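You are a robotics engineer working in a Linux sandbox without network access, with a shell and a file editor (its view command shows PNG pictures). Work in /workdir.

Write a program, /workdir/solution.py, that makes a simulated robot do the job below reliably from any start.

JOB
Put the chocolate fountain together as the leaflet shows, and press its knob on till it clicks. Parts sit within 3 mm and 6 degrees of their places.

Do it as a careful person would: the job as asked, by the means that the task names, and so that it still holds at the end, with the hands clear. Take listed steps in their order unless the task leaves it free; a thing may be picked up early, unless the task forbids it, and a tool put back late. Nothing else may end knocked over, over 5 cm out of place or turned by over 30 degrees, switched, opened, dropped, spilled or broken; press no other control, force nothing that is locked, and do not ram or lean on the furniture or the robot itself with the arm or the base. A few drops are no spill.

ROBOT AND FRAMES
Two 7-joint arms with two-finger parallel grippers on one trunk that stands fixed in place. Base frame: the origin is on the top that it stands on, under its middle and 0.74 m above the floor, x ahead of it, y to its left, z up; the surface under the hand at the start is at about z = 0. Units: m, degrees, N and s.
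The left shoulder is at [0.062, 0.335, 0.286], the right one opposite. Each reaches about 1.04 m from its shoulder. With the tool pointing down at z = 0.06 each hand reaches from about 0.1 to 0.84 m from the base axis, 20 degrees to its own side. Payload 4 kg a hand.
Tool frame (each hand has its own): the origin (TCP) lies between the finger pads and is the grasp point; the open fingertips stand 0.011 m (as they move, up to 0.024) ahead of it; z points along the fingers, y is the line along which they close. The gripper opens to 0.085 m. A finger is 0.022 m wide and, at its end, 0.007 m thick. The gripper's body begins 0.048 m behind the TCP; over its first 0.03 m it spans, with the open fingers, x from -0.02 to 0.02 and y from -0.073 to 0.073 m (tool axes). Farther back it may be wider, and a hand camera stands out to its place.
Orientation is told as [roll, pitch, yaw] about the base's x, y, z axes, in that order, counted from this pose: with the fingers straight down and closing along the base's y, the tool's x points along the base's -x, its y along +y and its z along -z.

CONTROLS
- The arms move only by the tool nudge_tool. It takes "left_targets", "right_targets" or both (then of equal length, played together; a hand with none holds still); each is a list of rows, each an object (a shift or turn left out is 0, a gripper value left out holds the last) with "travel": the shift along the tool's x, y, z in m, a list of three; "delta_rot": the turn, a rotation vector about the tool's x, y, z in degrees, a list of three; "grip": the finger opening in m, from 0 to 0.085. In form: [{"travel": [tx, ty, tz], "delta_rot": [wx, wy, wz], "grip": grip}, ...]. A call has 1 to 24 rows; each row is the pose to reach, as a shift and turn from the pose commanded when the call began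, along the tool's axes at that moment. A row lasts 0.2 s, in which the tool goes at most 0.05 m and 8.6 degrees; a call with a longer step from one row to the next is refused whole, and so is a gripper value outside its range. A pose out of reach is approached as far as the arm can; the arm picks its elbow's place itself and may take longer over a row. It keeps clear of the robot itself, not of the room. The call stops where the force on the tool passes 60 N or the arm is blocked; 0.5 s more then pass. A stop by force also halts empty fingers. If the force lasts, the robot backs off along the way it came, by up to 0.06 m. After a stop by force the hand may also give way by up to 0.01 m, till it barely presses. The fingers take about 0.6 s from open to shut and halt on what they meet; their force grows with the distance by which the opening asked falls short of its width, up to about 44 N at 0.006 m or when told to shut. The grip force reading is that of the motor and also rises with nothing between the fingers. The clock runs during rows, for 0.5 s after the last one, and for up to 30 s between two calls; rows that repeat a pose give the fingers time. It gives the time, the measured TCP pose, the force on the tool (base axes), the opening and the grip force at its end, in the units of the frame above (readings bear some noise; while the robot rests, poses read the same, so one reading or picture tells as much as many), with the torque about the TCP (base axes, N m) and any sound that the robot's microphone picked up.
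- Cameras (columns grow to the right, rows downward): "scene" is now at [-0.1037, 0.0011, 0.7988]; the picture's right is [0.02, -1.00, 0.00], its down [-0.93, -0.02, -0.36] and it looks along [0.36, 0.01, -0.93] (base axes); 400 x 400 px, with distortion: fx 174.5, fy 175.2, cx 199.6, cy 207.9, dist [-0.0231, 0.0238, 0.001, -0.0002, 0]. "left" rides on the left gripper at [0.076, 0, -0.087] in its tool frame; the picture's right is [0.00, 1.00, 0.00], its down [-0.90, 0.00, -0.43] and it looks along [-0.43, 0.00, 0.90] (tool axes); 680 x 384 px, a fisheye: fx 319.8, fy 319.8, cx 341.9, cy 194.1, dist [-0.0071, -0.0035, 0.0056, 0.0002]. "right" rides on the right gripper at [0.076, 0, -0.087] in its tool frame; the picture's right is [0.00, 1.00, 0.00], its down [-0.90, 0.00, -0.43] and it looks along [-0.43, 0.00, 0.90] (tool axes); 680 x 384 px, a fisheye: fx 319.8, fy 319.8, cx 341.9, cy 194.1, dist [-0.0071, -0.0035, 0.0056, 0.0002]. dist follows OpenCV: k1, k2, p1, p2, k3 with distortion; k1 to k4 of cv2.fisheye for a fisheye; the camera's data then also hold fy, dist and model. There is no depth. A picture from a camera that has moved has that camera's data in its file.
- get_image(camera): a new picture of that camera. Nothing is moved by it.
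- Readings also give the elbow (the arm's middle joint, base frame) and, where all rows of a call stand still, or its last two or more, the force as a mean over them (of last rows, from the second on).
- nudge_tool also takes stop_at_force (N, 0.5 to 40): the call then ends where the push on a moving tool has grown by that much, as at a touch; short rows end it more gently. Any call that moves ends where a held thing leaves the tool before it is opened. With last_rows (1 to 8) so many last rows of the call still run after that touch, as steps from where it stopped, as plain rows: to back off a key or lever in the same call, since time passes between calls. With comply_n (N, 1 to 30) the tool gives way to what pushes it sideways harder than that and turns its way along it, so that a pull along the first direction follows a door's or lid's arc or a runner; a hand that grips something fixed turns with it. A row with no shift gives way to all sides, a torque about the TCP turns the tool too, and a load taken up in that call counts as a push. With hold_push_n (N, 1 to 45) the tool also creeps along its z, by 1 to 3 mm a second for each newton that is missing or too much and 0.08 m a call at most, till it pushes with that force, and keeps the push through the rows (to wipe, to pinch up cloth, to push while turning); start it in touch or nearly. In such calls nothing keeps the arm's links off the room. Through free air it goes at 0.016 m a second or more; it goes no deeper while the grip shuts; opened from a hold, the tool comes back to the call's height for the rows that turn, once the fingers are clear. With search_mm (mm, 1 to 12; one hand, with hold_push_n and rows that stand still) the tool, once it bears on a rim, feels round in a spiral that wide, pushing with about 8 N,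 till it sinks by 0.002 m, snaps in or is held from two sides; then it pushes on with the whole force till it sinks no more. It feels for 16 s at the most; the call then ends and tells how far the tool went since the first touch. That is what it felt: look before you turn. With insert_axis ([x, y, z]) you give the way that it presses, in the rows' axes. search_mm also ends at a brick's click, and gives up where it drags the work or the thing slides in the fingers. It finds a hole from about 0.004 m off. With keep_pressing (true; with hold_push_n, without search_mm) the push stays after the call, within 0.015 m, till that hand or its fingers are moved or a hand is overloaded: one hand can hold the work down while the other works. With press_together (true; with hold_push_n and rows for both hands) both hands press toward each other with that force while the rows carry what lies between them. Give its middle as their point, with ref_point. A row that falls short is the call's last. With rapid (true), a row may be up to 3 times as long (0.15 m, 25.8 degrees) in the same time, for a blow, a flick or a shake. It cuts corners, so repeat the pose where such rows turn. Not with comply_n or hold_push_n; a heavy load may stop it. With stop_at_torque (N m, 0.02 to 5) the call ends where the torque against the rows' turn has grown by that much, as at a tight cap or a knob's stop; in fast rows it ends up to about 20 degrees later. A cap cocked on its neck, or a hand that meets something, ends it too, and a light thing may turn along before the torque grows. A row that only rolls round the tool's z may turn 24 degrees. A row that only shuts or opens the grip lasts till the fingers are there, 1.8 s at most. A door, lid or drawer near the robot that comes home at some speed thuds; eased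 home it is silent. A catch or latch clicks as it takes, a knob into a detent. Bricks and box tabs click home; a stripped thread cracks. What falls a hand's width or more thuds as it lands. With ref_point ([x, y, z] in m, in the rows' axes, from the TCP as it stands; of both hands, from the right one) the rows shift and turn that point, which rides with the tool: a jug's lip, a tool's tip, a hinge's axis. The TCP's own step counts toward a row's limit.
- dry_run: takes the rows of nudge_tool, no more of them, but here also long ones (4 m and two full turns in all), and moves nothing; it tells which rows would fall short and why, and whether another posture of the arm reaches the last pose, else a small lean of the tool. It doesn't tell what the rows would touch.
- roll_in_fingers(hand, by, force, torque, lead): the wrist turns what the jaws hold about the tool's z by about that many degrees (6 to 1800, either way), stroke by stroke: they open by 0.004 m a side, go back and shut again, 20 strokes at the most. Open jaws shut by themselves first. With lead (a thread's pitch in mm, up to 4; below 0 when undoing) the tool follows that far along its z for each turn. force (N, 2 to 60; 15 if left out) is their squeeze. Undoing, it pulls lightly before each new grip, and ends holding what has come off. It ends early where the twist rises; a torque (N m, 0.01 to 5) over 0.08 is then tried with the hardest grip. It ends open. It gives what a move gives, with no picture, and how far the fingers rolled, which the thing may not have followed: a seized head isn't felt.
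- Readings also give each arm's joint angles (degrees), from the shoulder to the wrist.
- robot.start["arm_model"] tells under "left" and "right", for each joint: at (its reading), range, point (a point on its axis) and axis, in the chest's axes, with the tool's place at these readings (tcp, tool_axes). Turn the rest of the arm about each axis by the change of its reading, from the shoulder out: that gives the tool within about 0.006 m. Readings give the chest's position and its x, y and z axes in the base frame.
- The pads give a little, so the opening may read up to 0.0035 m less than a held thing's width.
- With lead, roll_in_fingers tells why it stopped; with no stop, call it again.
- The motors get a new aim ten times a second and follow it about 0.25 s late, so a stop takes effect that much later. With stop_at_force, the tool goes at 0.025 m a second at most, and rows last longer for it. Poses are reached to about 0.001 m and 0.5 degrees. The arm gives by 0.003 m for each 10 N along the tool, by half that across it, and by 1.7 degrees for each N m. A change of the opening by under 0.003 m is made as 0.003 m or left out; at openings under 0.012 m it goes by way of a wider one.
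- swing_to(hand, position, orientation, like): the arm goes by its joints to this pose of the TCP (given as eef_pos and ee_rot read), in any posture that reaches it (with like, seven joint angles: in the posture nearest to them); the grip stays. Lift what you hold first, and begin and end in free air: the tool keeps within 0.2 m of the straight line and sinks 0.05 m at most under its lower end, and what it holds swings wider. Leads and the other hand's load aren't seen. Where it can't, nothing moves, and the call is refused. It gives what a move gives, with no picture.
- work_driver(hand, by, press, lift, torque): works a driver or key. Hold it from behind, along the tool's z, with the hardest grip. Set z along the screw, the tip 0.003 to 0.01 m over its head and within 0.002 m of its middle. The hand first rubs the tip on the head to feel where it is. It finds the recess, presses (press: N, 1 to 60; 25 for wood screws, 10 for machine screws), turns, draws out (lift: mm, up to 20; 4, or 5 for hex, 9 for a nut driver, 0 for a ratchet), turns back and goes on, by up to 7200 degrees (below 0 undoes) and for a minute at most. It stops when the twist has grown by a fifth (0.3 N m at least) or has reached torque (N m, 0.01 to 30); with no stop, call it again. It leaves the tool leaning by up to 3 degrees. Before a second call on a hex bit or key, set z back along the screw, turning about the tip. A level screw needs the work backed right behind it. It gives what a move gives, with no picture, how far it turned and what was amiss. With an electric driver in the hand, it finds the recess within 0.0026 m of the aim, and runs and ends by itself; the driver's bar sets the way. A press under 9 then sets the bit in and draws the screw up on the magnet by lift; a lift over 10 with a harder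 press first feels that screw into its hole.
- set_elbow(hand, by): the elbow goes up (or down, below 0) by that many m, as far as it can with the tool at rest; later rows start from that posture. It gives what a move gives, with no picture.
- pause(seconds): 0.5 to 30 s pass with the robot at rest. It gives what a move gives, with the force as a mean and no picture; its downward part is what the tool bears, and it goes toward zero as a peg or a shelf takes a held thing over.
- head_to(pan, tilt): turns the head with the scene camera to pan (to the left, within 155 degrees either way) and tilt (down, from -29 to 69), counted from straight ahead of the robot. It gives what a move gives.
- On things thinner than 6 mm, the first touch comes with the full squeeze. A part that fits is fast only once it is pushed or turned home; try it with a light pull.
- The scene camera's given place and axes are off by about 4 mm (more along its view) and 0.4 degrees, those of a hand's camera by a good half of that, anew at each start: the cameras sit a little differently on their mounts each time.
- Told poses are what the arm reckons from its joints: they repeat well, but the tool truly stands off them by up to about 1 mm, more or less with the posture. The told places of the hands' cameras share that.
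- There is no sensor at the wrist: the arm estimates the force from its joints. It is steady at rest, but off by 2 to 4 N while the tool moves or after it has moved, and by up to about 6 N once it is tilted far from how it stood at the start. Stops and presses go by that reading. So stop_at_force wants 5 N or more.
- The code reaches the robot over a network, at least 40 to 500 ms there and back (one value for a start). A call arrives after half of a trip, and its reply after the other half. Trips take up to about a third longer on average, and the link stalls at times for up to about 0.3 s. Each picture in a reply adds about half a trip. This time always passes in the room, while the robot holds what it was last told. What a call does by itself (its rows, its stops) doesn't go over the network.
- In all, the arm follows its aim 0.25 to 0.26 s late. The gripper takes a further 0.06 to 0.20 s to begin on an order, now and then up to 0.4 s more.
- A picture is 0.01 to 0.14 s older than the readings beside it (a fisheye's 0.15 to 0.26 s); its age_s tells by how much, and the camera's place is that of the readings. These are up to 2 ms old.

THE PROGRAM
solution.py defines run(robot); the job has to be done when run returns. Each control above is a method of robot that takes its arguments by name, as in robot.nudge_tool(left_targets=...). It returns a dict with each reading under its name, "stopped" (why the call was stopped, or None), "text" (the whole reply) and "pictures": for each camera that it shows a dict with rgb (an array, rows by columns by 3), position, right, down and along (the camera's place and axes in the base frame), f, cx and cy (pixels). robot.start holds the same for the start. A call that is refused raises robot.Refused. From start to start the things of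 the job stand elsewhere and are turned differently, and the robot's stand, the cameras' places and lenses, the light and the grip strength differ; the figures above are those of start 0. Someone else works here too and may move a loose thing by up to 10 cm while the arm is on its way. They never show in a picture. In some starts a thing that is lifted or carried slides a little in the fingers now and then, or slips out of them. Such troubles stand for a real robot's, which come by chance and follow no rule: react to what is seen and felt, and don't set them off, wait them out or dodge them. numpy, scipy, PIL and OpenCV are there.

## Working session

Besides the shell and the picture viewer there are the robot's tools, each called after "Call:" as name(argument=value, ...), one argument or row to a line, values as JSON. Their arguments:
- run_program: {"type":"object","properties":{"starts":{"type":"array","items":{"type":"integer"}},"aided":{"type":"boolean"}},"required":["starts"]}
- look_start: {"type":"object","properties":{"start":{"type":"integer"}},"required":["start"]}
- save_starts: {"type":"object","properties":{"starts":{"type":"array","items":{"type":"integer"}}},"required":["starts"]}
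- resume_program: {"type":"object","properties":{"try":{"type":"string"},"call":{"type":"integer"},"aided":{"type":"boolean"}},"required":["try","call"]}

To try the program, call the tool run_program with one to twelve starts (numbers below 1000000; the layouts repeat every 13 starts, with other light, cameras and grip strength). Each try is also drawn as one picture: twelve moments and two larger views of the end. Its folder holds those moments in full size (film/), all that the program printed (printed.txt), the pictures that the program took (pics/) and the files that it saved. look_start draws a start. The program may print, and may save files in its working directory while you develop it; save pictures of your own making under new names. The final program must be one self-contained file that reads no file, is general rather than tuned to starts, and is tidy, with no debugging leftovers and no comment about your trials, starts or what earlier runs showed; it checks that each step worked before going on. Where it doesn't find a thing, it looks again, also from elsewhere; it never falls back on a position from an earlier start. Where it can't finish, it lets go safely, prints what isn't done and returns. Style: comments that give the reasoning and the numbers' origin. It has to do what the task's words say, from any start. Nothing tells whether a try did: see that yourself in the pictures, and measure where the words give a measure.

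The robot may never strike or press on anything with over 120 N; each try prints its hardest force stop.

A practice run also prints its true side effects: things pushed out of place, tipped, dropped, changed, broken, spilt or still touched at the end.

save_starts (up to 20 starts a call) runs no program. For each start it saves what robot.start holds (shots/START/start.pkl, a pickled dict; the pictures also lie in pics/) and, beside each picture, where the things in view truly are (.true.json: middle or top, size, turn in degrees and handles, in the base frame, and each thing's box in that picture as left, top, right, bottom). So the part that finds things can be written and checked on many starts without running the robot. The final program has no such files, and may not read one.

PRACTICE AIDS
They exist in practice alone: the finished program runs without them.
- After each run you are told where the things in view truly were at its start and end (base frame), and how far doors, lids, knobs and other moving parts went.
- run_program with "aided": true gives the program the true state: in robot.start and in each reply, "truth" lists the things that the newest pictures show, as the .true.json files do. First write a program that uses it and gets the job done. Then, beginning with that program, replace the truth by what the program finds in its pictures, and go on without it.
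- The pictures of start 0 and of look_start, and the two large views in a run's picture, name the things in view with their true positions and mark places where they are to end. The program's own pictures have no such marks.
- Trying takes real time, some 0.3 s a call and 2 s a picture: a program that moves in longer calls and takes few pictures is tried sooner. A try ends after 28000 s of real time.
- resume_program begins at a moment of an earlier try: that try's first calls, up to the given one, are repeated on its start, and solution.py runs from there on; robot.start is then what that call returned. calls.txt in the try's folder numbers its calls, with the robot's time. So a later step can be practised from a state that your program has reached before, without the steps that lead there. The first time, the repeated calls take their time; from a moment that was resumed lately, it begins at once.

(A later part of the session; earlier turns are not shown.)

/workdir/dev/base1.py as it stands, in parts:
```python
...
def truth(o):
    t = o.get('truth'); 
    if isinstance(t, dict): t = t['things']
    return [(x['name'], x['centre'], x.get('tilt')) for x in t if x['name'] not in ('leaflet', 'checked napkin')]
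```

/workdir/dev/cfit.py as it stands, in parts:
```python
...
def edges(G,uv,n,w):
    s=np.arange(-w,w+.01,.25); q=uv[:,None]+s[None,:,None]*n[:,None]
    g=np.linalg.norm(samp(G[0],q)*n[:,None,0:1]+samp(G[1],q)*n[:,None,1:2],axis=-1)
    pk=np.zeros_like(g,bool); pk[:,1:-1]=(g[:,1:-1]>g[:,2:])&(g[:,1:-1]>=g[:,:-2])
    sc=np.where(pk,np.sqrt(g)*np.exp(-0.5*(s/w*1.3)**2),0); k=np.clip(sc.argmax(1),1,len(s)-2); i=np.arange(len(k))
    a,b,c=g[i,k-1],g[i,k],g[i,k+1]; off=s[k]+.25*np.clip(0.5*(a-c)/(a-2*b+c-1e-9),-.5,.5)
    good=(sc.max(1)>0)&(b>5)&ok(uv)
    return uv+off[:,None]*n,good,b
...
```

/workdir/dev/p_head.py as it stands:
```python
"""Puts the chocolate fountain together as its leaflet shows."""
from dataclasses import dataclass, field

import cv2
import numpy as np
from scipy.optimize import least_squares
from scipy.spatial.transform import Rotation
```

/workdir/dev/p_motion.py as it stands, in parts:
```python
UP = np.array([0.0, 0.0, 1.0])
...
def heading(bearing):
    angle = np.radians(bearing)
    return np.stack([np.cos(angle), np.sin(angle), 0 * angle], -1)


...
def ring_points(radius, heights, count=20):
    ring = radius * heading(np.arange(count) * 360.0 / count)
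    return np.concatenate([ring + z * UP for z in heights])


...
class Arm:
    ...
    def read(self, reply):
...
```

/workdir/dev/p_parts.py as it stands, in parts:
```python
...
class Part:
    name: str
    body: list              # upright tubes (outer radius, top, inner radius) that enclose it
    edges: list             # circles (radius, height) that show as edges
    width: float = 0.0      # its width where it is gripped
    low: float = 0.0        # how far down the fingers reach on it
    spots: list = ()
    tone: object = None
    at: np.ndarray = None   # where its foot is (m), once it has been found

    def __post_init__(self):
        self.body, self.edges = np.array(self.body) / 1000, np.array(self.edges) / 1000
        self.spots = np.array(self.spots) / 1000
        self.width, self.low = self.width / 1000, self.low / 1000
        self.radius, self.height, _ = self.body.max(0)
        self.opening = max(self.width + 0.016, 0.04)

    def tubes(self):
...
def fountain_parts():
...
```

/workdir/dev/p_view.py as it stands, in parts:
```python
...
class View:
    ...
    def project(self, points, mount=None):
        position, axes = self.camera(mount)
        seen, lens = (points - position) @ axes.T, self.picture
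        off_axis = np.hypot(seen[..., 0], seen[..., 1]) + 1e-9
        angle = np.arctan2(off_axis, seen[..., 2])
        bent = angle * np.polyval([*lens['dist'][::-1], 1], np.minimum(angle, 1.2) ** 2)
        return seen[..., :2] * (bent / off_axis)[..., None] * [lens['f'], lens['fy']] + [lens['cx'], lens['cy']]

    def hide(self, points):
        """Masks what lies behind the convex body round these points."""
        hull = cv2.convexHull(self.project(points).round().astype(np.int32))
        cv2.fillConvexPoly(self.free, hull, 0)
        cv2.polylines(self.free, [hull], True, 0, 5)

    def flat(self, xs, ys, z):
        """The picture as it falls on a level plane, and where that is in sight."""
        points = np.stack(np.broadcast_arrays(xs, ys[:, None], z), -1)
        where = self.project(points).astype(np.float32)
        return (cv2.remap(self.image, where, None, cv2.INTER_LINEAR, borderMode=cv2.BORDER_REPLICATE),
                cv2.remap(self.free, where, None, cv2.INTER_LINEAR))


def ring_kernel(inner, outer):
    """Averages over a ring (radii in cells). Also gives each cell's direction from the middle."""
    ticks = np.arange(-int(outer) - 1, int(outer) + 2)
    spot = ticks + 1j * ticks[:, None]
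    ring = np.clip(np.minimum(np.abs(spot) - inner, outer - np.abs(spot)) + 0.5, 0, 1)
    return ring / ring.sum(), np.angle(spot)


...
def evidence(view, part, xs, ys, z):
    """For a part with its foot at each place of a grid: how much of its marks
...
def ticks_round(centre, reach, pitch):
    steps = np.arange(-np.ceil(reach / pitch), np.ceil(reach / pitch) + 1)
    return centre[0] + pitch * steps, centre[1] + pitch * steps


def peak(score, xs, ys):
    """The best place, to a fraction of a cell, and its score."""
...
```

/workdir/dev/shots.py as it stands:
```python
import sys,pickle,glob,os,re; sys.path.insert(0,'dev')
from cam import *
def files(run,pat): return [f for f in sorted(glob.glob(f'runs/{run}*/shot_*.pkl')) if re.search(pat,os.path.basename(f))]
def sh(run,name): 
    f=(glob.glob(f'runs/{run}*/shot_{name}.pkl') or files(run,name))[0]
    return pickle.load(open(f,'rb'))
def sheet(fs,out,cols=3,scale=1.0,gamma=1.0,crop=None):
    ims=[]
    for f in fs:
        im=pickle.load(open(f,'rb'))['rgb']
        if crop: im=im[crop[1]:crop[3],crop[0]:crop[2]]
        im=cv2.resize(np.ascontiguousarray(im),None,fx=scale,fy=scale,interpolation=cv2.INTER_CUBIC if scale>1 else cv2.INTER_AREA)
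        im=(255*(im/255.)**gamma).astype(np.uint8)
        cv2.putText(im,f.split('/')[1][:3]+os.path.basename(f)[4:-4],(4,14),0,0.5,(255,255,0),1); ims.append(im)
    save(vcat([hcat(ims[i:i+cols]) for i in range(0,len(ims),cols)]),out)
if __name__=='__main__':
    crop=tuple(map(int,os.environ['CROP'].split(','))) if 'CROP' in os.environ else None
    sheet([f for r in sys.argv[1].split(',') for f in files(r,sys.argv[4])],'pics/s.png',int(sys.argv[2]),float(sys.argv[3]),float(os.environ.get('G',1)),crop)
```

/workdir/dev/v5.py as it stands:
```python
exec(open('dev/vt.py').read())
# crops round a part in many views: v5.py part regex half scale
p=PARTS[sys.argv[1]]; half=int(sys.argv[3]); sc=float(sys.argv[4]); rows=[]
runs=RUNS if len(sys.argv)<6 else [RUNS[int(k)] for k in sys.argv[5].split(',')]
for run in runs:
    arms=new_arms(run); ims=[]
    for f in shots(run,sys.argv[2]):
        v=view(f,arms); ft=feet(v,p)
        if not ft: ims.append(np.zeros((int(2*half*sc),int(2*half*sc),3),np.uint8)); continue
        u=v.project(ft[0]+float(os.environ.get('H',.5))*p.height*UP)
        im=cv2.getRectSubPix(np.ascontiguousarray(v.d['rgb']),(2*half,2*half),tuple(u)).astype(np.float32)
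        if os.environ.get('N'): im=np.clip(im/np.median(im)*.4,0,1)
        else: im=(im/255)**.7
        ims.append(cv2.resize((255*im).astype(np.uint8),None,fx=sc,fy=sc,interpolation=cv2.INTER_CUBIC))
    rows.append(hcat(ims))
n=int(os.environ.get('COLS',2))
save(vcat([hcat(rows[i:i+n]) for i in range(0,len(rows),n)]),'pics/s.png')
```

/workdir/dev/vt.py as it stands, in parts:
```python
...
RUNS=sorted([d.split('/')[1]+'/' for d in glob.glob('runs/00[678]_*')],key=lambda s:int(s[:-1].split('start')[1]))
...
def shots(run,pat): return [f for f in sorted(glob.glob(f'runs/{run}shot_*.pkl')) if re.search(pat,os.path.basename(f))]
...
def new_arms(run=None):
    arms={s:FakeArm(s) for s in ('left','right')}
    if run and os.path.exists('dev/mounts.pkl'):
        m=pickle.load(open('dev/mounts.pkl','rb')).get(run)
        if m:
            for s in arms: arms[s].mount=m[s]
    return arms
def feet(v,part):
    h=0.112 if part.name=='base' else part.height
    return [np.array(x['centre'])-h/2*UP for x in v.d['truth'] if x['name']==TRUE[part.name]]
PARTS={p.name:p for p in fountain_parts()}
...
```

```bash
cd /workdir; cat >> dev/p_view.py <<'E'


def match(views, part, xs, ys, z, slack=0.0):
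    """The share of a part's marks that the views bear out, for each place of a
    grid. Each view may be off by the slack. What is hardly in sight counts little."""
    cells = 1 + 2 * int(round(slack / (xs[1] - xs[0])))
    found, seen = 0, 0.25 * np.sqrt(len(views))
    for view in views:
        more, in_sight = evidence(view, part, xs, ys, z)
        found, seen = found + cv2.dilate(more, np.ones((cells, cells))), seen + in_sight
    return found / seen


def settle(views, part, near, reach=0.007, slack=0.0):
    """Where a part's foot fits best round a guess, and how well."""
    xs, ys = ticks_round(near, reach, 0.0007)
    place, score = peak(match(views, part, xs, ys, near[2], slack), xs, ys)
    return np.r_[place, near[2]], score


def search(views, part, levels, others, slack):
    """Where on the table a part fits best, clear of the others, and how well."""
    xs, ys = np.arange(0.06, 0.46, 0.002), np.arange(-0.5, 0.5, 0.002)
    finds = []
    for z in levels:
        score = match(views, part, xs, ys, z, 0.002)
        for other in others:
            score[np.hypot(xs - other.at[0], ys[:, None] - other.at[1]) < other.radius + part.radius - 0.008] = 0
        for _ in range(3):
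            place, _ = peak(score, xs, ys)
            score[np.hypot(xs - place[0], ys[:, None] - place[1]) < 0.012] = 0
            finds.append(settle(views, part, np.r_[place, z], slack=slack))
    return sorted(finds, key=lambda find: -find[1])
E
cat > dev/v9.py <<'E'
exec(open('dev/vt.py').read())
for run in [RUNS[int(k)] for k in sys.argv[1].split(',')]:
    arms=new_arms(); V=[view(f,arms) for f in shots(run,'survey')]; print(run); parts=fountain_parts(); done=[]; t=time.time()
    for p in parts:
        fs=search(V,p,[0] if p.name=='base' else [.01],done,.002); p.at=fs[0][0]; done.append(p)
        tr=np.array([f for v in V for f in feet(v,p)]); e=min(p.at-tr,key=np.linalg.norm)*1000
        print('  ',p.name,e.round(1),np.array([f[1] for f in fs]))
    print(time.time()-t)
E
python3 dev/v9.py 8,9,7
```

```text
007_start8/
   base [ 0.  -1.8  0. ] [0.36 0.31 0.23]
   basin [-0.4  0.3  0. ] [0.31 0.19 0.19]
   large tier [-2.2  1.6 -0. ] [0.38 0.24 0.18]
   middle tier [-2.1  1.1 -0. ] [0.39 0.23 0.19]
   small tier [-5.4 -3.  -0. ] [0.36 0.23 0.19]
   crown [-3.3  0.5  0. ] [0.34 0.25 0.25]
   seal [-1.1 -1.2  0. ] [0.53 0.31 0.29]
   spacer [-2.7  1.1 -0. ] [0.47 0.46 0.41]
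   spacer [-3.4  1.3 -0. ] [0.46 0.41 0.28]
   spacer [-2.   0.7 -0. ] [0.41 0.29 0.28]
   column [ -51.3 -518.7    0. ] [0.43 0.43 0.23]
   auger [-3.5  0.6  0. ] [0.25 0.23 0.2 ]
   knob [-1.2  1.7  0. ] [0.38 0.3  0.19]
17.28951096534729
008_start9/
   base [ 0.6 -3.5  0. ] [0.36 0.24 0.22]
   basin [ 1.5 -0.   0. ] [0.32 0.23 0.19]
   large tier [ 1.2 -1.9 -0. ] [0.48 0.25 0.21]
   middle tier [ 0.3 -1.7 -0. ] [0.43 0.22 0.22]
   small tier [-1.   0.5 -0. ] [0.34 0.25 0.23]
   crown [0.1 0.3 0. ] [0.35 0.26 0.24]
   seal [ 1.  -2.9  0. ] [0.54 0.27 0.25]
   spacer [-0.4 -0.2 -0. ] [0.51 0.5  0.42]
   spacer [-0.4  0.  -0. ] [0.5  0.42 0.3 ]
   spacer [-0.1 -1.3 -0. ] [0.42 0.3  0.18]
   column [-0.5 -1.6  0. ] [0.42 0.41 0.24]
   auger [ 0.9 -2.2  0. ] [0.26 0.25 0.19]
   knob [-0.3 -3.   0. ] [0.24 0.2  0.18]
15.522465705871582
008_start7/
   base [-0.8 -2.8  0. ] [0.47 0.26 0.24]
   basin [ 0.6 -2.5  0. ] [0.33 0.22 0.17]
   large tier [ 0.6 -1.7 -0. ] [0.54 0.23 0.22]
   middle tier [ 0.9 -1.5 -0. ] [0.48 0.23 0.21]
   small tier [-1.7 -0.7 -0. ] [0.35 0.25 0.23]
   crown [-1.6  0.   0. ] [0.34 0.26 0.25]
   seal [ 0.4 -3.   0. ] [0.56 0.29 0.29]
   spacer [ 1.3 -1.6 -0. ] [0.57 0.55 0.54]
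   spacer [ 1.1 -2.  -0. ] [0.55 0.54 0.31]
   spacer [ 1.8 -1.6 -0. ] [0.54 0.31 0.26]
   column [ 0.1 -2.2  0. ] [0.43 0.43 0.25]
   auger [-1.1 -5.5  0. ] [0.28 0.2  0.18]
   knob [-0.4 -1.5  0. ] [0.4  0.27 0.19]
15.054458856582642
```

```bash
cd /workdir; python3 - <<'E'
s=open('dev/p_view.py').read()
s=s.replace("""    def flat(self""","""    def without(self, parts):
        \"\"\"The same picture with these parts masked.\"\"\"
        view = copy.copy(self)
        view.free = self.free.copy()
        for part in parts:
            view.hide(part.at + part.hull)
        return view

    def flat(self""")
s=s.replace("""    finds = []
""","""    finds, views = [], [view.without(others) for view in views]
""")
s+='''

def calibrate(arms, views, parts):
    """Finds how the cameras sit on their mounts: so that all views agree on
    where the parts stand. Left alone, they differ by up to 5 mm."""
    parts = [part for part in parts if not part.tone]
    middles = np.array([part.edges[:, 1].mean() * UP for part in parts])
    likely = np.tile([0.002, 0.002, 0.003, *np.radians([0.2] * 3)], len(arms))

    def unpack(values):
        places = np.array([part.at for part in parts])
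        places[:, :2] += 0.001 * values[len(likely):].reshape(-1, 2)
        return dict(zip(arms, (values[:len(likely)] * likely).reshape(-1, 6))), places

    def misses(values):
        mounts, places = unpack(values)
        pixels = [view.project((places + middles)[seen], mounts[view.arm]) - where for view, seen, where in sightings]
        return np.concatenate([np.concatenate(pixels).ravel() / 0.4, values[:len(likely)] / 1.5, values[len(likely):] / 10])

    for reach in (0.007, 0.004, 0.003):
        sightings = []
        for view in views:
            places, scores = map(np.array, zip(*(settle([view], part, part.at, reach) for part in parts)))
            sightings.append((view, scores > 0.25, view.project(places + middles)[scores > 0.25]))
        guess = np.r_[np.concatenate([arm.mount for arm in arms]) / likely, np.zeros(2 * len(parts))]
        fit = least_squares(misses, guess, loss='soft_l1')
        mounts, places = unpack(fit.x)
        for arm in arms:
            arm.mount = mounts[arm]
        for part, place in zip(parts, places):
            part.at = place
    return fit, sightings
'''
open('dev/p_view.py','w').write(s)
s=open('dev/p_parts.py').read()
s=s.replace("        self.opening =","        self.hull = np.concatenate([ring_points(outer, [0, top]) for outer, top, _ in self.body])\n        self.opening =")
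open('dev/p_parts.py','w').write(s)
E
sed -i 's/^from dataclasses import dataclass, field/import copy\nfrom dataclasses import dataclass/' dev/p_head.py
cat > dev/v10.py <<'E'
exec(open('dev/vt.py').read())
# calibrate all starts from truth + noise guesses -> dev/mounts.pkl
M={}; E=[]
for run in RUNS:
    arms=new_arms(); V=[view(f,arms) for f in shots(run,'survey')]; parts=fountain_parts(); t=time.time(); truth=[]
    for p in parts:
        tr=sorted({tuple(f.round(4)) for v in V for f in feet(v,p)},key=lambda f:f[1])
        k=[q for q in parts if q.name==p.name].index(p); truth.append(np.array(tr[k])); p.at=truth[-1].copy()
        p.at[2]=0 if p.name=='base' else .01
    fit,S=calibrate(list(arms.values()),V,parts); M[run]={s:a.mount for s,a in arms.items()}
    n=sum(s[1].sum() for s in S)
    e=np.array([(p.at-t_)[:2]*1000 for p,t_ in zip(parts,truth)])[:11]; E.append(e)
    print(run[4:],'n',n,'rms %.2f'%(np.sqrt(np.mean(fit.fun[:2*n]**2))*.4),*[np.r_[a.mount[:3]*1000,np.degrees(a.mount[3:])].round(2) for a in arms.values()],'max %.1f'%np.abs(e).max(),'%.0fs'%(time.time()-t))
pickle.dump(M,open('dev/mounts.pkl','wb'))
E=np.array(E); print(E.mean(0).T); print(E.std(0).T)
E
python3 dev/v10.py
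```

```text
start0/ n 46 rms 0.53 [-3.07  0.03  0.4  -0.08 -0.09  0.37] [ 0.19 -0.45  1.32 -0.02  0.1   0.04] max 1.5 7s
start1/ n 45 rms 0.20 [ 2.09 -0.28  0.13 -0.09  0.05  0.14] [ 0.4  -0.72  3.34  0.09  0.02 -0.27] max 1.0 7s
start2/ n 46 rms 0.30 [-1.74  0.25  1.65  0.01 -0.18  0.01] [-0.75  1.15  0.85 -0.27  0.33 -0.16] max 1.0 7s
start3/ n 46 rms 0.31 [-0.46  0.67 -0.15  0.17 -0.26  0.17] [-2.75 -2.63 -0.91 -0.17  0.1  -0.  ] max 1.5 7s
start4/ n 45 rms 0.34 [-0.35  1.75 -2.3  -0.04 -0.16  0.32] [-1.74 -0.21 -3.6  -0.07 -0.07 -0.  ] max 0.7 7s
start5/ n 45 rms 0.32 [ 3.2   1.22  7.21 -0.18  0.02  0.45] [ 2.48 -1.99 -4.05 -0.12  0.02  0.3 ] max 2.4 6s
start6/ n 44 rms 0.33 [ 1.53  0.13 -4.9  -0.24 -0.05  0.42] [-1.07 -1.85  4.96 -0.06  0.06  0.17] max 2.2 6s
start7/ n 46 rms 0.30 [ 1.59  3.27 -0.79 -0.2   0.03  0.02] [ 0.4  -1.04 -0.52 -0.06 -0.04  0.09] max 1.4 6s
start8/ n 46 rms 0.38 [ 0.06  1.    2.91 -0.04  0.31  0.18] [ 2.75  0.95  1.17 -0.27  0.36 -0.06] max 2.1 6s
start9/ n 45 rms 0.34 [ 1.61  2.95  6.39  0.17 -0.14  0.08] [ 1.7  -0.02 -3.27  0.11 -0.33 -0.08] max 1.3 6s
start10/ n 46 rms 0.21 [ 0.53 -0.76 -1.95 -0.01  0.13 -0.16] [ 1.04 -2.77 -0.97 -0.12  0.02  0.08] max 0.8 6s
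start11/ n 46 rms 0.20 [ 0.59 -0.91  0.84  0.02 -0.07 -0.15] [ 2.67  0.   -0.4  -0.21  0.07  0.04] max 1.3 6s
start12/ n 45 rms 0.35 [-1.08  1.31 -4.84  0.02  0.02  0.12] [-1.5   0.19  5.08 -0.07 -0.04 -0.2 ] max 2.8 7s
start13/ n 45 rms 0.27 [-0.6   1.69  1.55 -0.31  0.07 -0.02] [ 0.66 -1.99 -4.44 -0.3   0.16 -0.08] max 1.6 7s
start14/ n 46 rms 0.30 [1.24 0.55 2.41 0.33 0.18 0.4 ] [-0.61  1.35 -0.28 -0.19 -0.14 -0.  ] max 0.8 7s
start15/ n 45 rms 0.38 [ 1.46 -0.93 -0.64 -0.24 -0.15 -0.08] [-1.79 -0.15  1.42  0.06 -0.02 -0.23] max 1.8 7s
start16/ n 46 rms 0.45 [ 0.2  -1.3   2.12  0.35  0.15 -0.23] [-2.46 -1.89  1.75 -0.22  0.25 -0.14] max 1.6 7s
[[-0.18  0.52 -0.16 -0.21 -0.16  0.03  0.02 -0.01 -0.18 -0.25  0.11]
 [-0.19  0.08  0.06 -0.12  0.02  0.28 -0.04 -0.14 -0.1  -0.21  0.37]]
[[0.4  0.83 0.54 0.69 0.74 1.1  0.57 0.59 0.53 0.46 0.38]
 [0.6  0.8  0.56 0.68 0.78 0.74 0.62 0.6  0.53 0.5  0.54]]
```

```bash
cd /workdir; cat > dev/v11.py <<'E'
exec(open('dev/vt.py').read())
# local locate at a tag: error and score statistics, plus best false score 12..30 mm off
tag=sys.argv[1]; R={}
names=sys.argv[2].split(',') if len(sys.argv)>2 else [n for n in PARTS if n!='base']
for run in RUNS:
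    if 'start1/' in run: continue
    arms=new_arms(run)
    for name in names:
        p=PARTS[name]
        for f in shots(run,'_%s_%s'%(name.replace(' ',''),tag)):
            v=view(f,arms); ft=feet(v,p)
            if not ft: continue
            ft=min(ft,key=lambda a:np.linalg.norm(a-v.d['tcp']))
            xs,ys=ticks_round(ft,.03,.0007); sc=match([v],p,xs,ys,ft[2]); d=np.hypot(xs-ft[0],ys[:,None]-ft[1])
            at,s=peak(np.where(d<.009,sc,0),xs,ys); out=heading(v.d['pose'][3])[:2]; e=(at-ft[:2])*1000
            R.setdefault(name,[]).append((e@out,e@[-out[1],out[0]],s,sc[d>.012].max(),int(run.split('start')[1][:-1])))
for name,r in R.items():
    r=np.array(r); k=np.argmax(np.hypot(r[:,0],r[:,1]))
    print('%-12s n%2d out %5.1f +-%.1f side %5.1f +-%.1f  worst %s s%d | score min %.2f (s%d) med %.2f | false max %.2f'%(name,len(r),r[:,0].mean(),r[:,0].std(),r[:,1].mean(),r[:,1].std(),r[k,:2].round(1),r[k,4],r[:,2].min(),r[r[:,2].argmin(),4],np.median(r[:,2]),r[:,3].max()))
E
(python3 dev/v11.py look > /tmp/a.txt &  python3 dev/v11.py at > /tmp/b.txt; wait); echo LOOK; cat /tmp/a.txt; echo AT; cat /tmp/b.txt; (python3 dev/v11.py lifted > /tmp/a.txt &  python3 dev/v11.py gate > /tmp/b.txt; wait); echo LIFTED; cat /tmp/a.txt; echo GATE; cat /tmp/b.txt;
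```

```text
LOOK
basin        n17 out  -0.6 +-0.7 side  -0.2 +-0.7  worst [-2.2 -1.2] s0 | score min 0.29 (s14) med 0.32 | false max 0.11
large tier   n17 out  -0.4 +-0.7 side   0.1 +-0.4  worst [-1.5 -0.4] s15 | score min 0.45 (s14) med 0.48 | false max 0.13
middle tier  n19 out  -0.2 +-0.7 side  -0.1 +-0.6  worst [ 0.3 -1.4] s9 | score min 0.46 (s6) med 0.51 | false max 0.16
small tier   n18 out  -0.1 +-0.7 side  -0.0 +-0.6  worst [-1.2 -0.8] s8 | score min 0.45 (s16) med 0.48 | false max 0.14
crown        n16 out   0.0 +-0.7 side   0.1 +-0.7  worst [-1.7  0.3] s15 | score min 0.40 (s6) med 0.46 | false max 0.14
seal         n19 out  -0.0 +-0.7 side  -0.3 +-1.0  worst [ 0.1 -2.2] s13 | score min 0.40 (s16) med 0.45 | false max 0.16
spacer       n50 out  -0.3 +-0.9 side  -0.0 +-0.7  worst [-1.8 -1.3] s8 | score min 0.36 (s12) med 0.45 | false max 0.24
column       n18 out  -0.3 +-0.9 side   0.2 +-0.7  worst [-2.7 -0.3] s0 | score min 0.31 (s3) med 0.44 | false max 0.12
auger        n16 out   1.3 +-3.1 side  -2.1 +-1.3  worst [ 6.3 -3.2] s7 | score min 0.21 (s14) med 0.25 | false max 0.24
knob         n17 out  -1.1 +-1.4 side   0.1 +-0.8  worst [-4.2  1.9] s16 | score min 0.27 (s16) med 0.48 | false max 0.12
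AT
basin        n17 out  -0.1 +-1.3 side  -0.1 +-0.8  worst [-2.9 -1.4] s0 | score min 0.27 (s7) med 0.31 | false max 0.10
large tier   n17 out  -0.1 +-0.7 side   0.1 +-0.5  worst [-1.1 -0.7] s15 | score min 0.37 (s12) med 0.44 | false max 0.11
middle tier  n19 out   0.1 +-0.7 side  -0.0 +-0.6  worst [ 1.4 -0.6] s7 | score min 0.44 (s16) med 0.49 | false max 0.12
small tier   n18 out   0.3 +-0.7 side  -0.1 +-0.6  worst [ 1.5 -1.4] s7 | score min 0.38 (s16) med 0.43 | false max 0.12
crown        n16 out   0.0 +-0.8 side  -0.1 +-0.5  worst [ 1.4 -1.1] s7 | score min 0.50 (s14) med 0.54 | false max 0.15
seal         n19 out   0.1 +-0.6 side  -0.6 +-0.9  worst [ 0.2 -2.4] s5 | score min 0.42 (s2) med 0.48 | false max 0.14
spacer       n50 out   0.5 +-1.7 side   0.7 +-5.8  worst [11.  41.1] s12 | score min 0.00 (s12) med 0.50 | false max 0.14
column       n18 out  -0.7 +-1.2 side   0.0 +-0.7  worst [-3.3 -0.7] s0 | score min 0.30 (s6) med 0.36 | false max 0.14
auger        n16 out   4.9 +-3.5 side  -3.0 +-1.2  worst [ 7.4 -3.7] s13 | score min 0.18 (s14) med 0.25 | false max 0.24
knob         n16 out   0.4 +-0.9 side  -0.3 +-0.7  worst [2.5 0.2] s5 | score min 0.25 (s16) med 0.53 | false max 0.13
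LIFTED
basin        n16 out  -0.4 +-0.8 side   0.2 +-1.1  worst [-2.  -1.1] s0 | score min 0.25 (s2) med 0.27 | false max 0.13
large tier   n17 out  -0.1 +-0.9 side   0.1 +-0.5  worst [ 1.6 -0.1] s7 | score min 0.30 (s12) med 0.39 | false max 0.11
middle tier  n17 out   0.1 +-0.9 side  -0.2 +-0.5  worst [1.8 0.7] s5 | score min 0.36 (s16) med 0.41 | false max 0.09
small tier   n18 out   0.3 +-0.8 side  -0.1 +-0.6  worst [ 1.7 -1.8] s7 | score min 0.27 (s6) med 0.36 | false max 0.11
crown        n16 out   0.1 +-0.8 side  -0.3 +-0.5  worst [ 1.8 -1.2] s7 | score min 0.37 (s12) med 0.41 | false max 0.11
seal         n16 out   0.1 +-0.6 side  -0.6 +-0.8  worst [ 0.4 -2.3] s5 | score min 0.39 (s13) med 0.42 | false max 0.12
spacer       n49 out   0.2 +-0.8 side  -0.2 +-0.7  worst [ 2.2 -0.8] s5 | score min 0.35 (s9) med 0.42 | false max 0.15
column       n18 out   0.3 +-2.3 side  -0.0 +-1.2  worst [ 8.4 -0.9] s9 | score min 0.09 (s9) med 0.32 | false max 0.27
auger        n16 out   4.0 +-2.4 side  -4.0 +-0.7  worst [ 7.4 -3.4] s11 | score min 0.22 (s14) med 0.26 | false max 0.25
knob         n16 out   0.7 +-1.0 side  -1.0 +-2.3  worst [1.8 5.8] s16 | score min 0.12 (s16) med 0.45 | false max 0.14
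GATE
basin        n16 out  -0.4 +-1.0 side  -0.1 +-0.8  worst [-2.3 -0.4] s10 | score min 0.24 (s2) med 0.25 | false max 0.13
large tier   n16 out  -0.2 +-0.9 side  -0.3 +-0.5  worst [-1.7 -1.2] s13 | score min 0.27 (s2) med 0.34 | false max 0.11
middle tier  n16 out  -0.1 +-0.8 side  -0.3 +-0.4  worst [-1.3 -0.9] s15 | score min 0.30 (s12) med 0.35 | false max 0.11
small tier   n16 out  -0.3 +-0.8 side  -0.1 +-0.5  worst [-1.6 -1.1] s13 | score min 0.30 (s15) med 0.33 | false max 0.18
crown        n16 out  -0.2 +-0.7 side  -0.3 +-0.5  worst [-1.1 -1.7] s13 | score min 0.26 (s6) med 0.34 | false max 0.13
seal         n16 out   0.4 +-0.9 side  -0.3 +-0.7  worst [ 2.4 -0.7] s9 | score min 0.36 (s6) med 0.39 | false max 0.19
spacer       n48 out  -0.1 +-0.8 side  -0.3 +-0.4  worst [-1.7 -1.4] s13 | score min 0.40 (s11) med 0.47 | false max 0.22
column       n16 out   0.3 +-1.3 side  -0.4 +-1.2  worst [-3.3 -0.6] s0 | score min 0.25 (s16) med 0.30 | false max 0.17
auger        n16 out   4.6 +-3.0 side  -3.7 +-0.7  worst [ 7.4 -3.4] s11 | score min 0.16 (s9) med 0.22 | false max 0.24
knob         n16 out  -0.1 +-0.7 side  -0.4 +-0.5  worst [ 0.8 -1.8] s14 | score min 0.26 (s16) med 0.48 | false max 0.28
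```

```bash
cd /workdir; H=.8 COLS=1 python3 dev/v5.py auger '00[0-2]_survey|auger_(look|at|gate|after)|column_gate|knob_gate' 60 1.45 0,2,5,7,9,12,14,15
```

```text
(no output)
```

View /workdir/pics/s.png

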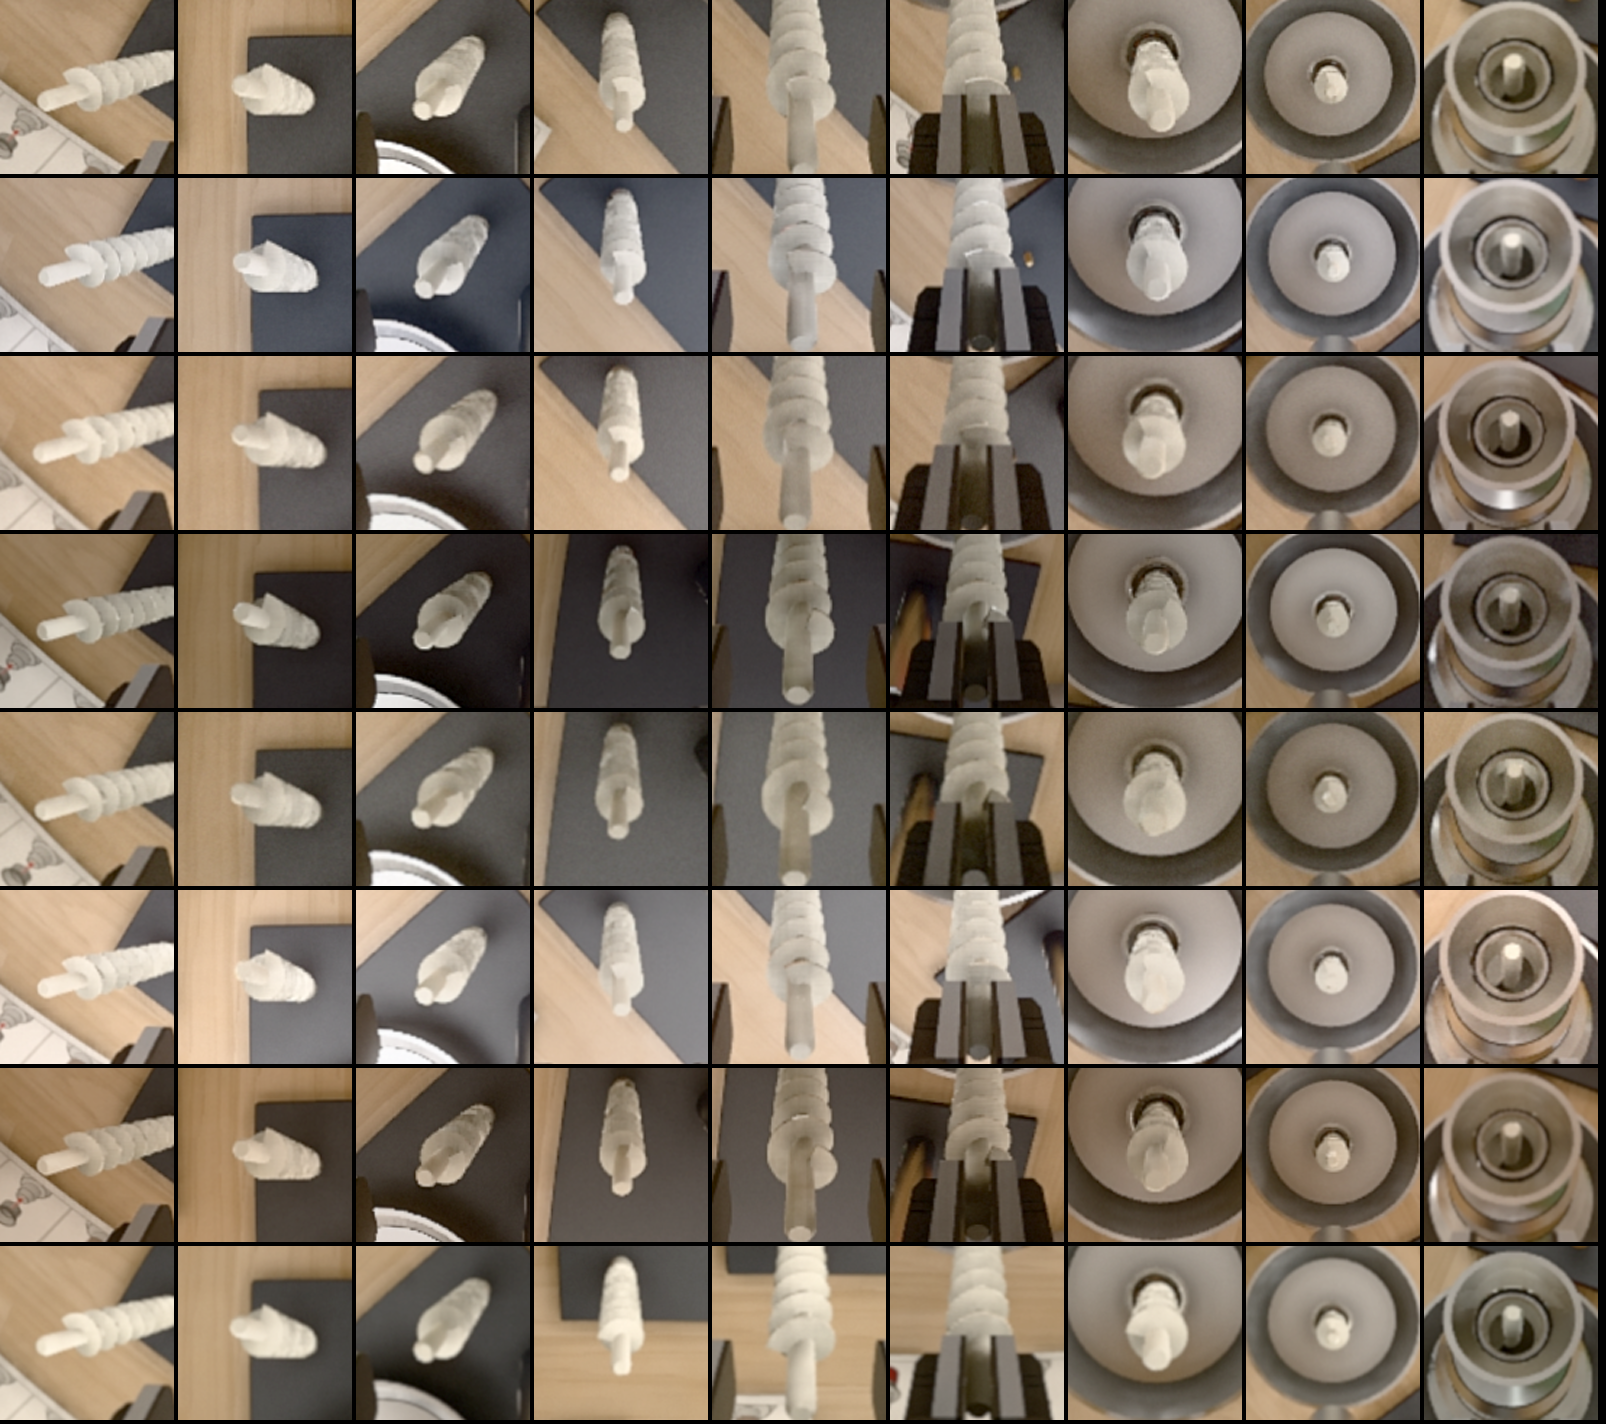

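```bash
cd /workdir; H=0.02 COLS=4 python3 dev/v5.py auger 'auger_(lifted|gate|hover)' 26 2.5 0,2,5,7,9,12,14,15,3,4,6,8; cp pics/s.png pics/s1.png; H=0.02 COLS=4 python3 dev/v5.py column '02[89]_column_(lifted|gate)|03._column_(gate|hover)' 26 2.5 2,5,7,12,14,15,3,4,6,8,10,11; python3 -c "
import cv2,numpy as np
a=cv2.imread('pics/s1.png');b=cv2.imread('pics/s.png');w=max(a.shape[1],b.shape[1])
cv2.imwrite('pics/s.png',np.vstack([np.pad(x,((0,0),(0,w-x.shape[1]),(0,0))) for x in (a,b)]))"
```

```text
(no output)
```

View /workdir/pics/s.png

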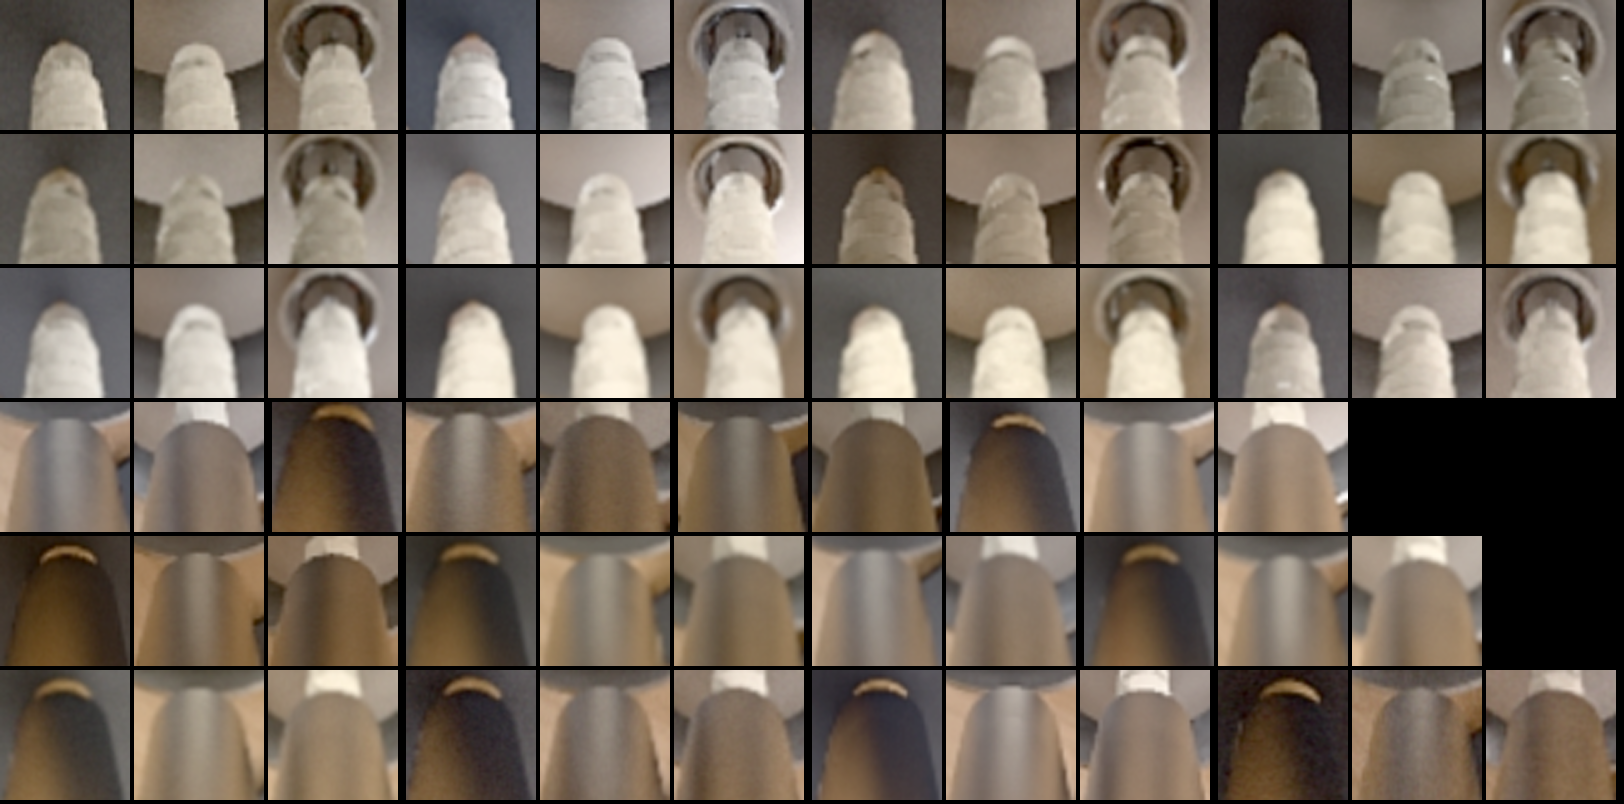

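```bash
cd /workdir; python3 - <<'E'
s=open('dev/p_view.py').read()
s=s[:s.index('\n\ndef calibrate')]
s=s.replace("""    def flat(self""","""    def sample(self, points):
        \"\"\"The picture at these pixels, and whether they are in sight.\"\"\"
        where = points.astype(np.float32)
        return (cv2.remap(self.image, where, None, cv2.INTER_LINEAR, borderMode=cv2.BORDER_REPLICATE),
                cv2.remap(self.free, where, None, cv2.INTER_LINEAR))

    def nearest_edges(self, points, tangents, reach):
        \"\"\"Looks across a contour, so many pixels to either side. Gives the edge
        found for each point, the contour's normal there, and how clear it is (0 to 1).\"\"\"
        pixels = self.project(points)
        along = self.project(points + 1e-4 * tangents) - pixels
        along /= np.linalg.norm(along, axis=1, keepdims=True)
        normal = along[:, ::-1] * [1, -1]
        steps = np.arange(-reach - 2, reach + 2.1, 0.25)
        across = pixels[:, None] + steps[:, None] * normal[:, None]
        profiles, free = map(sum, zip(*(self.sample(across + k * along[:, None]) for k in (-1.5, 0, 1.5))))
        slope = np.linalg.norm(gaussian_filter1d(profiles / 3, 3, axis=1, order=1), axis=2) * 4
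        peaks = (slope > np.roll(slope, 1, 1)) & (slope >= np.roll(slope, -1, 1)) & (np.abs(steps) <= reach)
        # A faint edge where it is expected is a better match than a strong one beside it.
        clear = peaks * slope ** 2 / (slope ** 2 + 0.06 ** 2) * np.exp(-(steps / reach) ** 2)
        best = clear.argmax(1)
        return pixels + steps[best, None] * normal, normal, clear.max(1) * (free.min(1) > 2.9)

    def flat(self""")
i=s.index("        points = np.stack(np.broadcast_arrays(xs"); j=s.index("def ring_kernel")
s=s[:i]+"        return self.sample(self.project(np.stack(np.broadcast_arrays(xs, ys[:, None], z), -1)))\n\n\n"+s[j:]
s+='''

def placed(points, place):
    """A part's points where its foot is at place[:3] and it leans by the rotation vector place[3:]."""
    return place[:3] + Rotation.from_rotvec(np.r_[place[3:], 0]).apply(points)


def contour(part, place, camera):
    """Points 4 mm apart on the part's circles, in its own frame, and the way they run."""
    toward = camera - place[:3]
    middle = np.degrees(np.arctan2(toward[1], toward[0]))
    points, tangents = [], []
    for circles, half_span in ((part.edges, 180), (part.arcs, 70)):
        for radius, height in circles:
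            count = int(np.clip(2 * np.radians(half_span) * radius / 0.004, 12, 48))
            bearings = middle + np.linspace(-half_span, half_span, count, endpoint=half_span < 180)
            points.append(radius * heading(bearings) + height * UP)
            tangents.append(heading(bearings + 90))
    return np.concatenate(points), np.concatenate(tangents)


def fit(views, parts, places, spread, arms=(), reaches=(2.5, 1.5, 1.5)):
    """Moves parts till their contours lie on the pictures' edges, and with them
    the cameras of the given arms on their mounts. `spread` is how far each
    figure of a place may be off. Gives the places and the share of contour found."""
    spread = np.array(spread)
    loose = spread > 0
    mount_spread = np.array([0.002, 0.002, 0.004, *np.radians([0.25] * 3)])

    def unpack(values):
        moved = np.array(places)
        moved[:, loose] += values[6 * len(arms):].reshape(len(parts), -1) * spread[loose]
        return dict(zip(arms, values[:6 * len(arms)].reshape(-1, 6) * mount_spread)), moved

    def misses(values):
        mounts, moved = unpack(values)
        off = []
        for view, own, (edge, normal, clear) in sightings:
            pixels = view.project(np.concatenate(list(map(placed, own, moved))), mounts.get(view.arm))
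            off.append(((pixels - edge) * normal).sum(1) * clear)
        return np.concatenate(off + [values]) / 0.5

    values = np.concatenate([arm.mount / mount_spread for arm in arms] + [np.zeros(len(parts) * loose.sum())])
    for reach in reaches:
        sightings, moved = [], unpack(values)[1]
        for view in views:
            own, tangents = zip(*(contour(part, place, view.told_position) for part, place in zip(parts, moved)))
            sightings.append((view, own, view.nearest_edges(np.concatenate(list(map(placed, own, moved))), np.concatenate(tangents), reach)))
        values = least_squares(misses, values, loss='soft_l1', max_nfev=6).x
        for arm, mount in unpack(values)[0].items():
            arm.mount = mount
    return unpack(values)[1], sightings
'''
open('dev/p_view.py','w').write(s)
s=open('dev/p_parts.py').read()
s=s.replace("    spots: list = ()\n","    spots: list = ()\n").replace("    tone: object = None\n","    tone: object = None\n    arcs: list = ()\n")
s=s.replace("        self.spots = np.array(self.spots) / 1000\n","        self.spots, self.arcs = np.array(self.spots) / 1000, np.array(self.arcs) / 1000\n")
open('dev/p_parts.py','w').write(s)
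E
sed -i 's/^from scipy.optimize/from scipy.ndimage import gaussian_filter1d\nfrom scipy.optimize/' dev/p_head.py
cat > dev/v12.py <<'E'
exec(open('dev/vt.py').read())
# calibrate all starts with the contour fit, from the found places -> dev/mounts2.pkl
M={}; E=[]
for run in RUNS:
    arms=new_arms(); V=[view(f,arms) for f in shots(run,'survey')]; parts=fountain_parts()[:11]; t=time.time(); truth=[]
    for p in parts:
        tr=sorted({tuple(f.round(4)) for v in V for f in feet(v,p)},key=lambda f:f[1])
        k=[q for q in parts if q.name==p.name].index(p); truth.append(np.array(tr[k])); p.at=truth[-1].copy()
        p.at[2]=0 if p.name=='base' else .01
        p.at=settle(V,p,p.at,slack=.002)[0]
    P,S=fit(V,parts,[np.r_[p.at,0,0] for p in parts],[.005,.005,0,0,0],list(arms.values()),(5,4,3,2,1.5,1.5)); M[run]={s:a.mount for s,a in arms.items()}
    e=(P[:,:2]-np.array(truth)[:,:2])*1000; E.append(e)
    print(run[4:],'found %.0f'%sum(s[2][2].sum() for s in S),*[np.r_[a.mount[:3]*1000,np.degrees(a.mount[3:])].round(2) for a in arms.values()],'max %.1f'%np.abs(e).max(),'%.0fs'%(time.time()-t))
pickle.dump(M,open('dev/mounts2.pkl','wb'))
E=np.array(E); print(E.mean(0).T); print(E.std(0).T)
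E
python3 dev/v12.py
```

```text
start0/ found 2656 [-2.77  0.09  0.47 -0.1  -0.08  0.35] [-0.03 -0.02  1.43  0.06  0.12  0.  ] max 2.1 5s
start1/ found 2932 [ 2.24 -0.48  0.21 -0.12  0.04  0.11] [ 0.65  0.19  3.52  0.26 -0.02 -0.27] max 0.9 5s
start2/ found 2654 [-1.67  0.02  1.34 -0.03 -0.2  -0.02] [-0.61  1.49  1.4  -0.23  0.33 -0.16] max 1.1 5s
start3/ found 2636 [-0.6   0.71 -0.54  0.16 -0.22  0.08] [-2.28 -1.54 -0.11  0.02  0.04  0.01] max 1.5 5s
start4/ found 2735 [-0.66  1.93 -2.73  0.02 -0.06  0.27] [-1.57 -0.05 -3.3  -0.06 -0.09 -0.07] max 1.0 5s
start5/ found 2651 [ 4.01  3.19  6.65  0.07 -0.09  0.2 ] [ 2.76 -1.86 -4.35 -0.08 -0.03  0.31] max 2.5 5s
start6/ found 2427 [ 1.65  0.44 -4.92 -0.17 -0.06  0.33] [-0.51 -1.74  4.97 -0.03 -0.01  0.18] max 1.8 5s
start7/ found 2847 [ 1.98  2.66 -1.55 -0.34 -0.03  0.02] [ 0.38 -0.51 -0.22  0.03 -0.04  0.08] max 1.5 5s
start8/ found 2379 [ 0.35 -0.78  1.22 -0.29  0.22  0.  ] [ 3.28  2.71 -2.96  0.14  0.05 -0.09] max 2.1 5s
start9/ found 2686 [ 2.14  2.88  5.65  0.13 -0.21  0.05] [ 1.96  1.57 -2.47  0.36 -0.38 -0.13] max 1.1 5s
start10/ found 2859 [ 0.59 -0.48 -1.8   0.02  0.12 -0.18] [ 1.24 -3.17 -0.86 -0.17 -0.02  0.09] max 2.4 4s
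start11/ found 2895 [ 0.56 -1.6   0.28 -0.12 -0.06 -0.14] [ 2.76  0.57 -0.15 -0.13  0.04  0.02] max 1.1 5s
start12/ found 2700 [-1.1   0.79 -5.25 -0.07 -0.    0.1 ] [-1.36  0.81  5.51  0.04 -0.05 -0.14] max 1.4 5s
start13/ found 2764 [-0.96  1.73  2.01 -0.29  0.11 -0.03] [ 0.35 -2.3  -4.6  -0.33  0.21 -0.04] max 1.6 5s
start14/ found 2730 [ 1.18 -0.41  1.85  0.17  0.19  0.37] [-0.58  2.04  0.17 -0.09 -0.15 -0.06] max 1.1 5s
start15/ found 2633 [ 1.84 -0.56 -0.27 -0.15 -0.18 -0.14] [-2.01  0.51  1.8   0.19  0.01 -0.21] max 2.3 5s
start16/ found 2630 [ 0.39 -1.42  1.69  0.31  0.11 -0.32] [-2.51 -1.4   2.58 -0.14  0.27 -0.12] max 0.9 5s
[[-0.12  0.41 -0.15 -0.21 -0.21  0.14 -0.12 -0.12 -0.17 -0.27 -0.2 ]
 [-0.38  0.21  0.06 -0.1   0.03  0.01 -0.3  -0.23 -0.11 -0.24  0.55]]
[[0.5  0.81 0.55 0.61 0.7  0.8  0.59 0.64 0.6  0.68 0.69]
 [0.52 0.91 0.61 0.63 0.68 0.67 0.77 0.45 0.53 0.6  0.87]]
```

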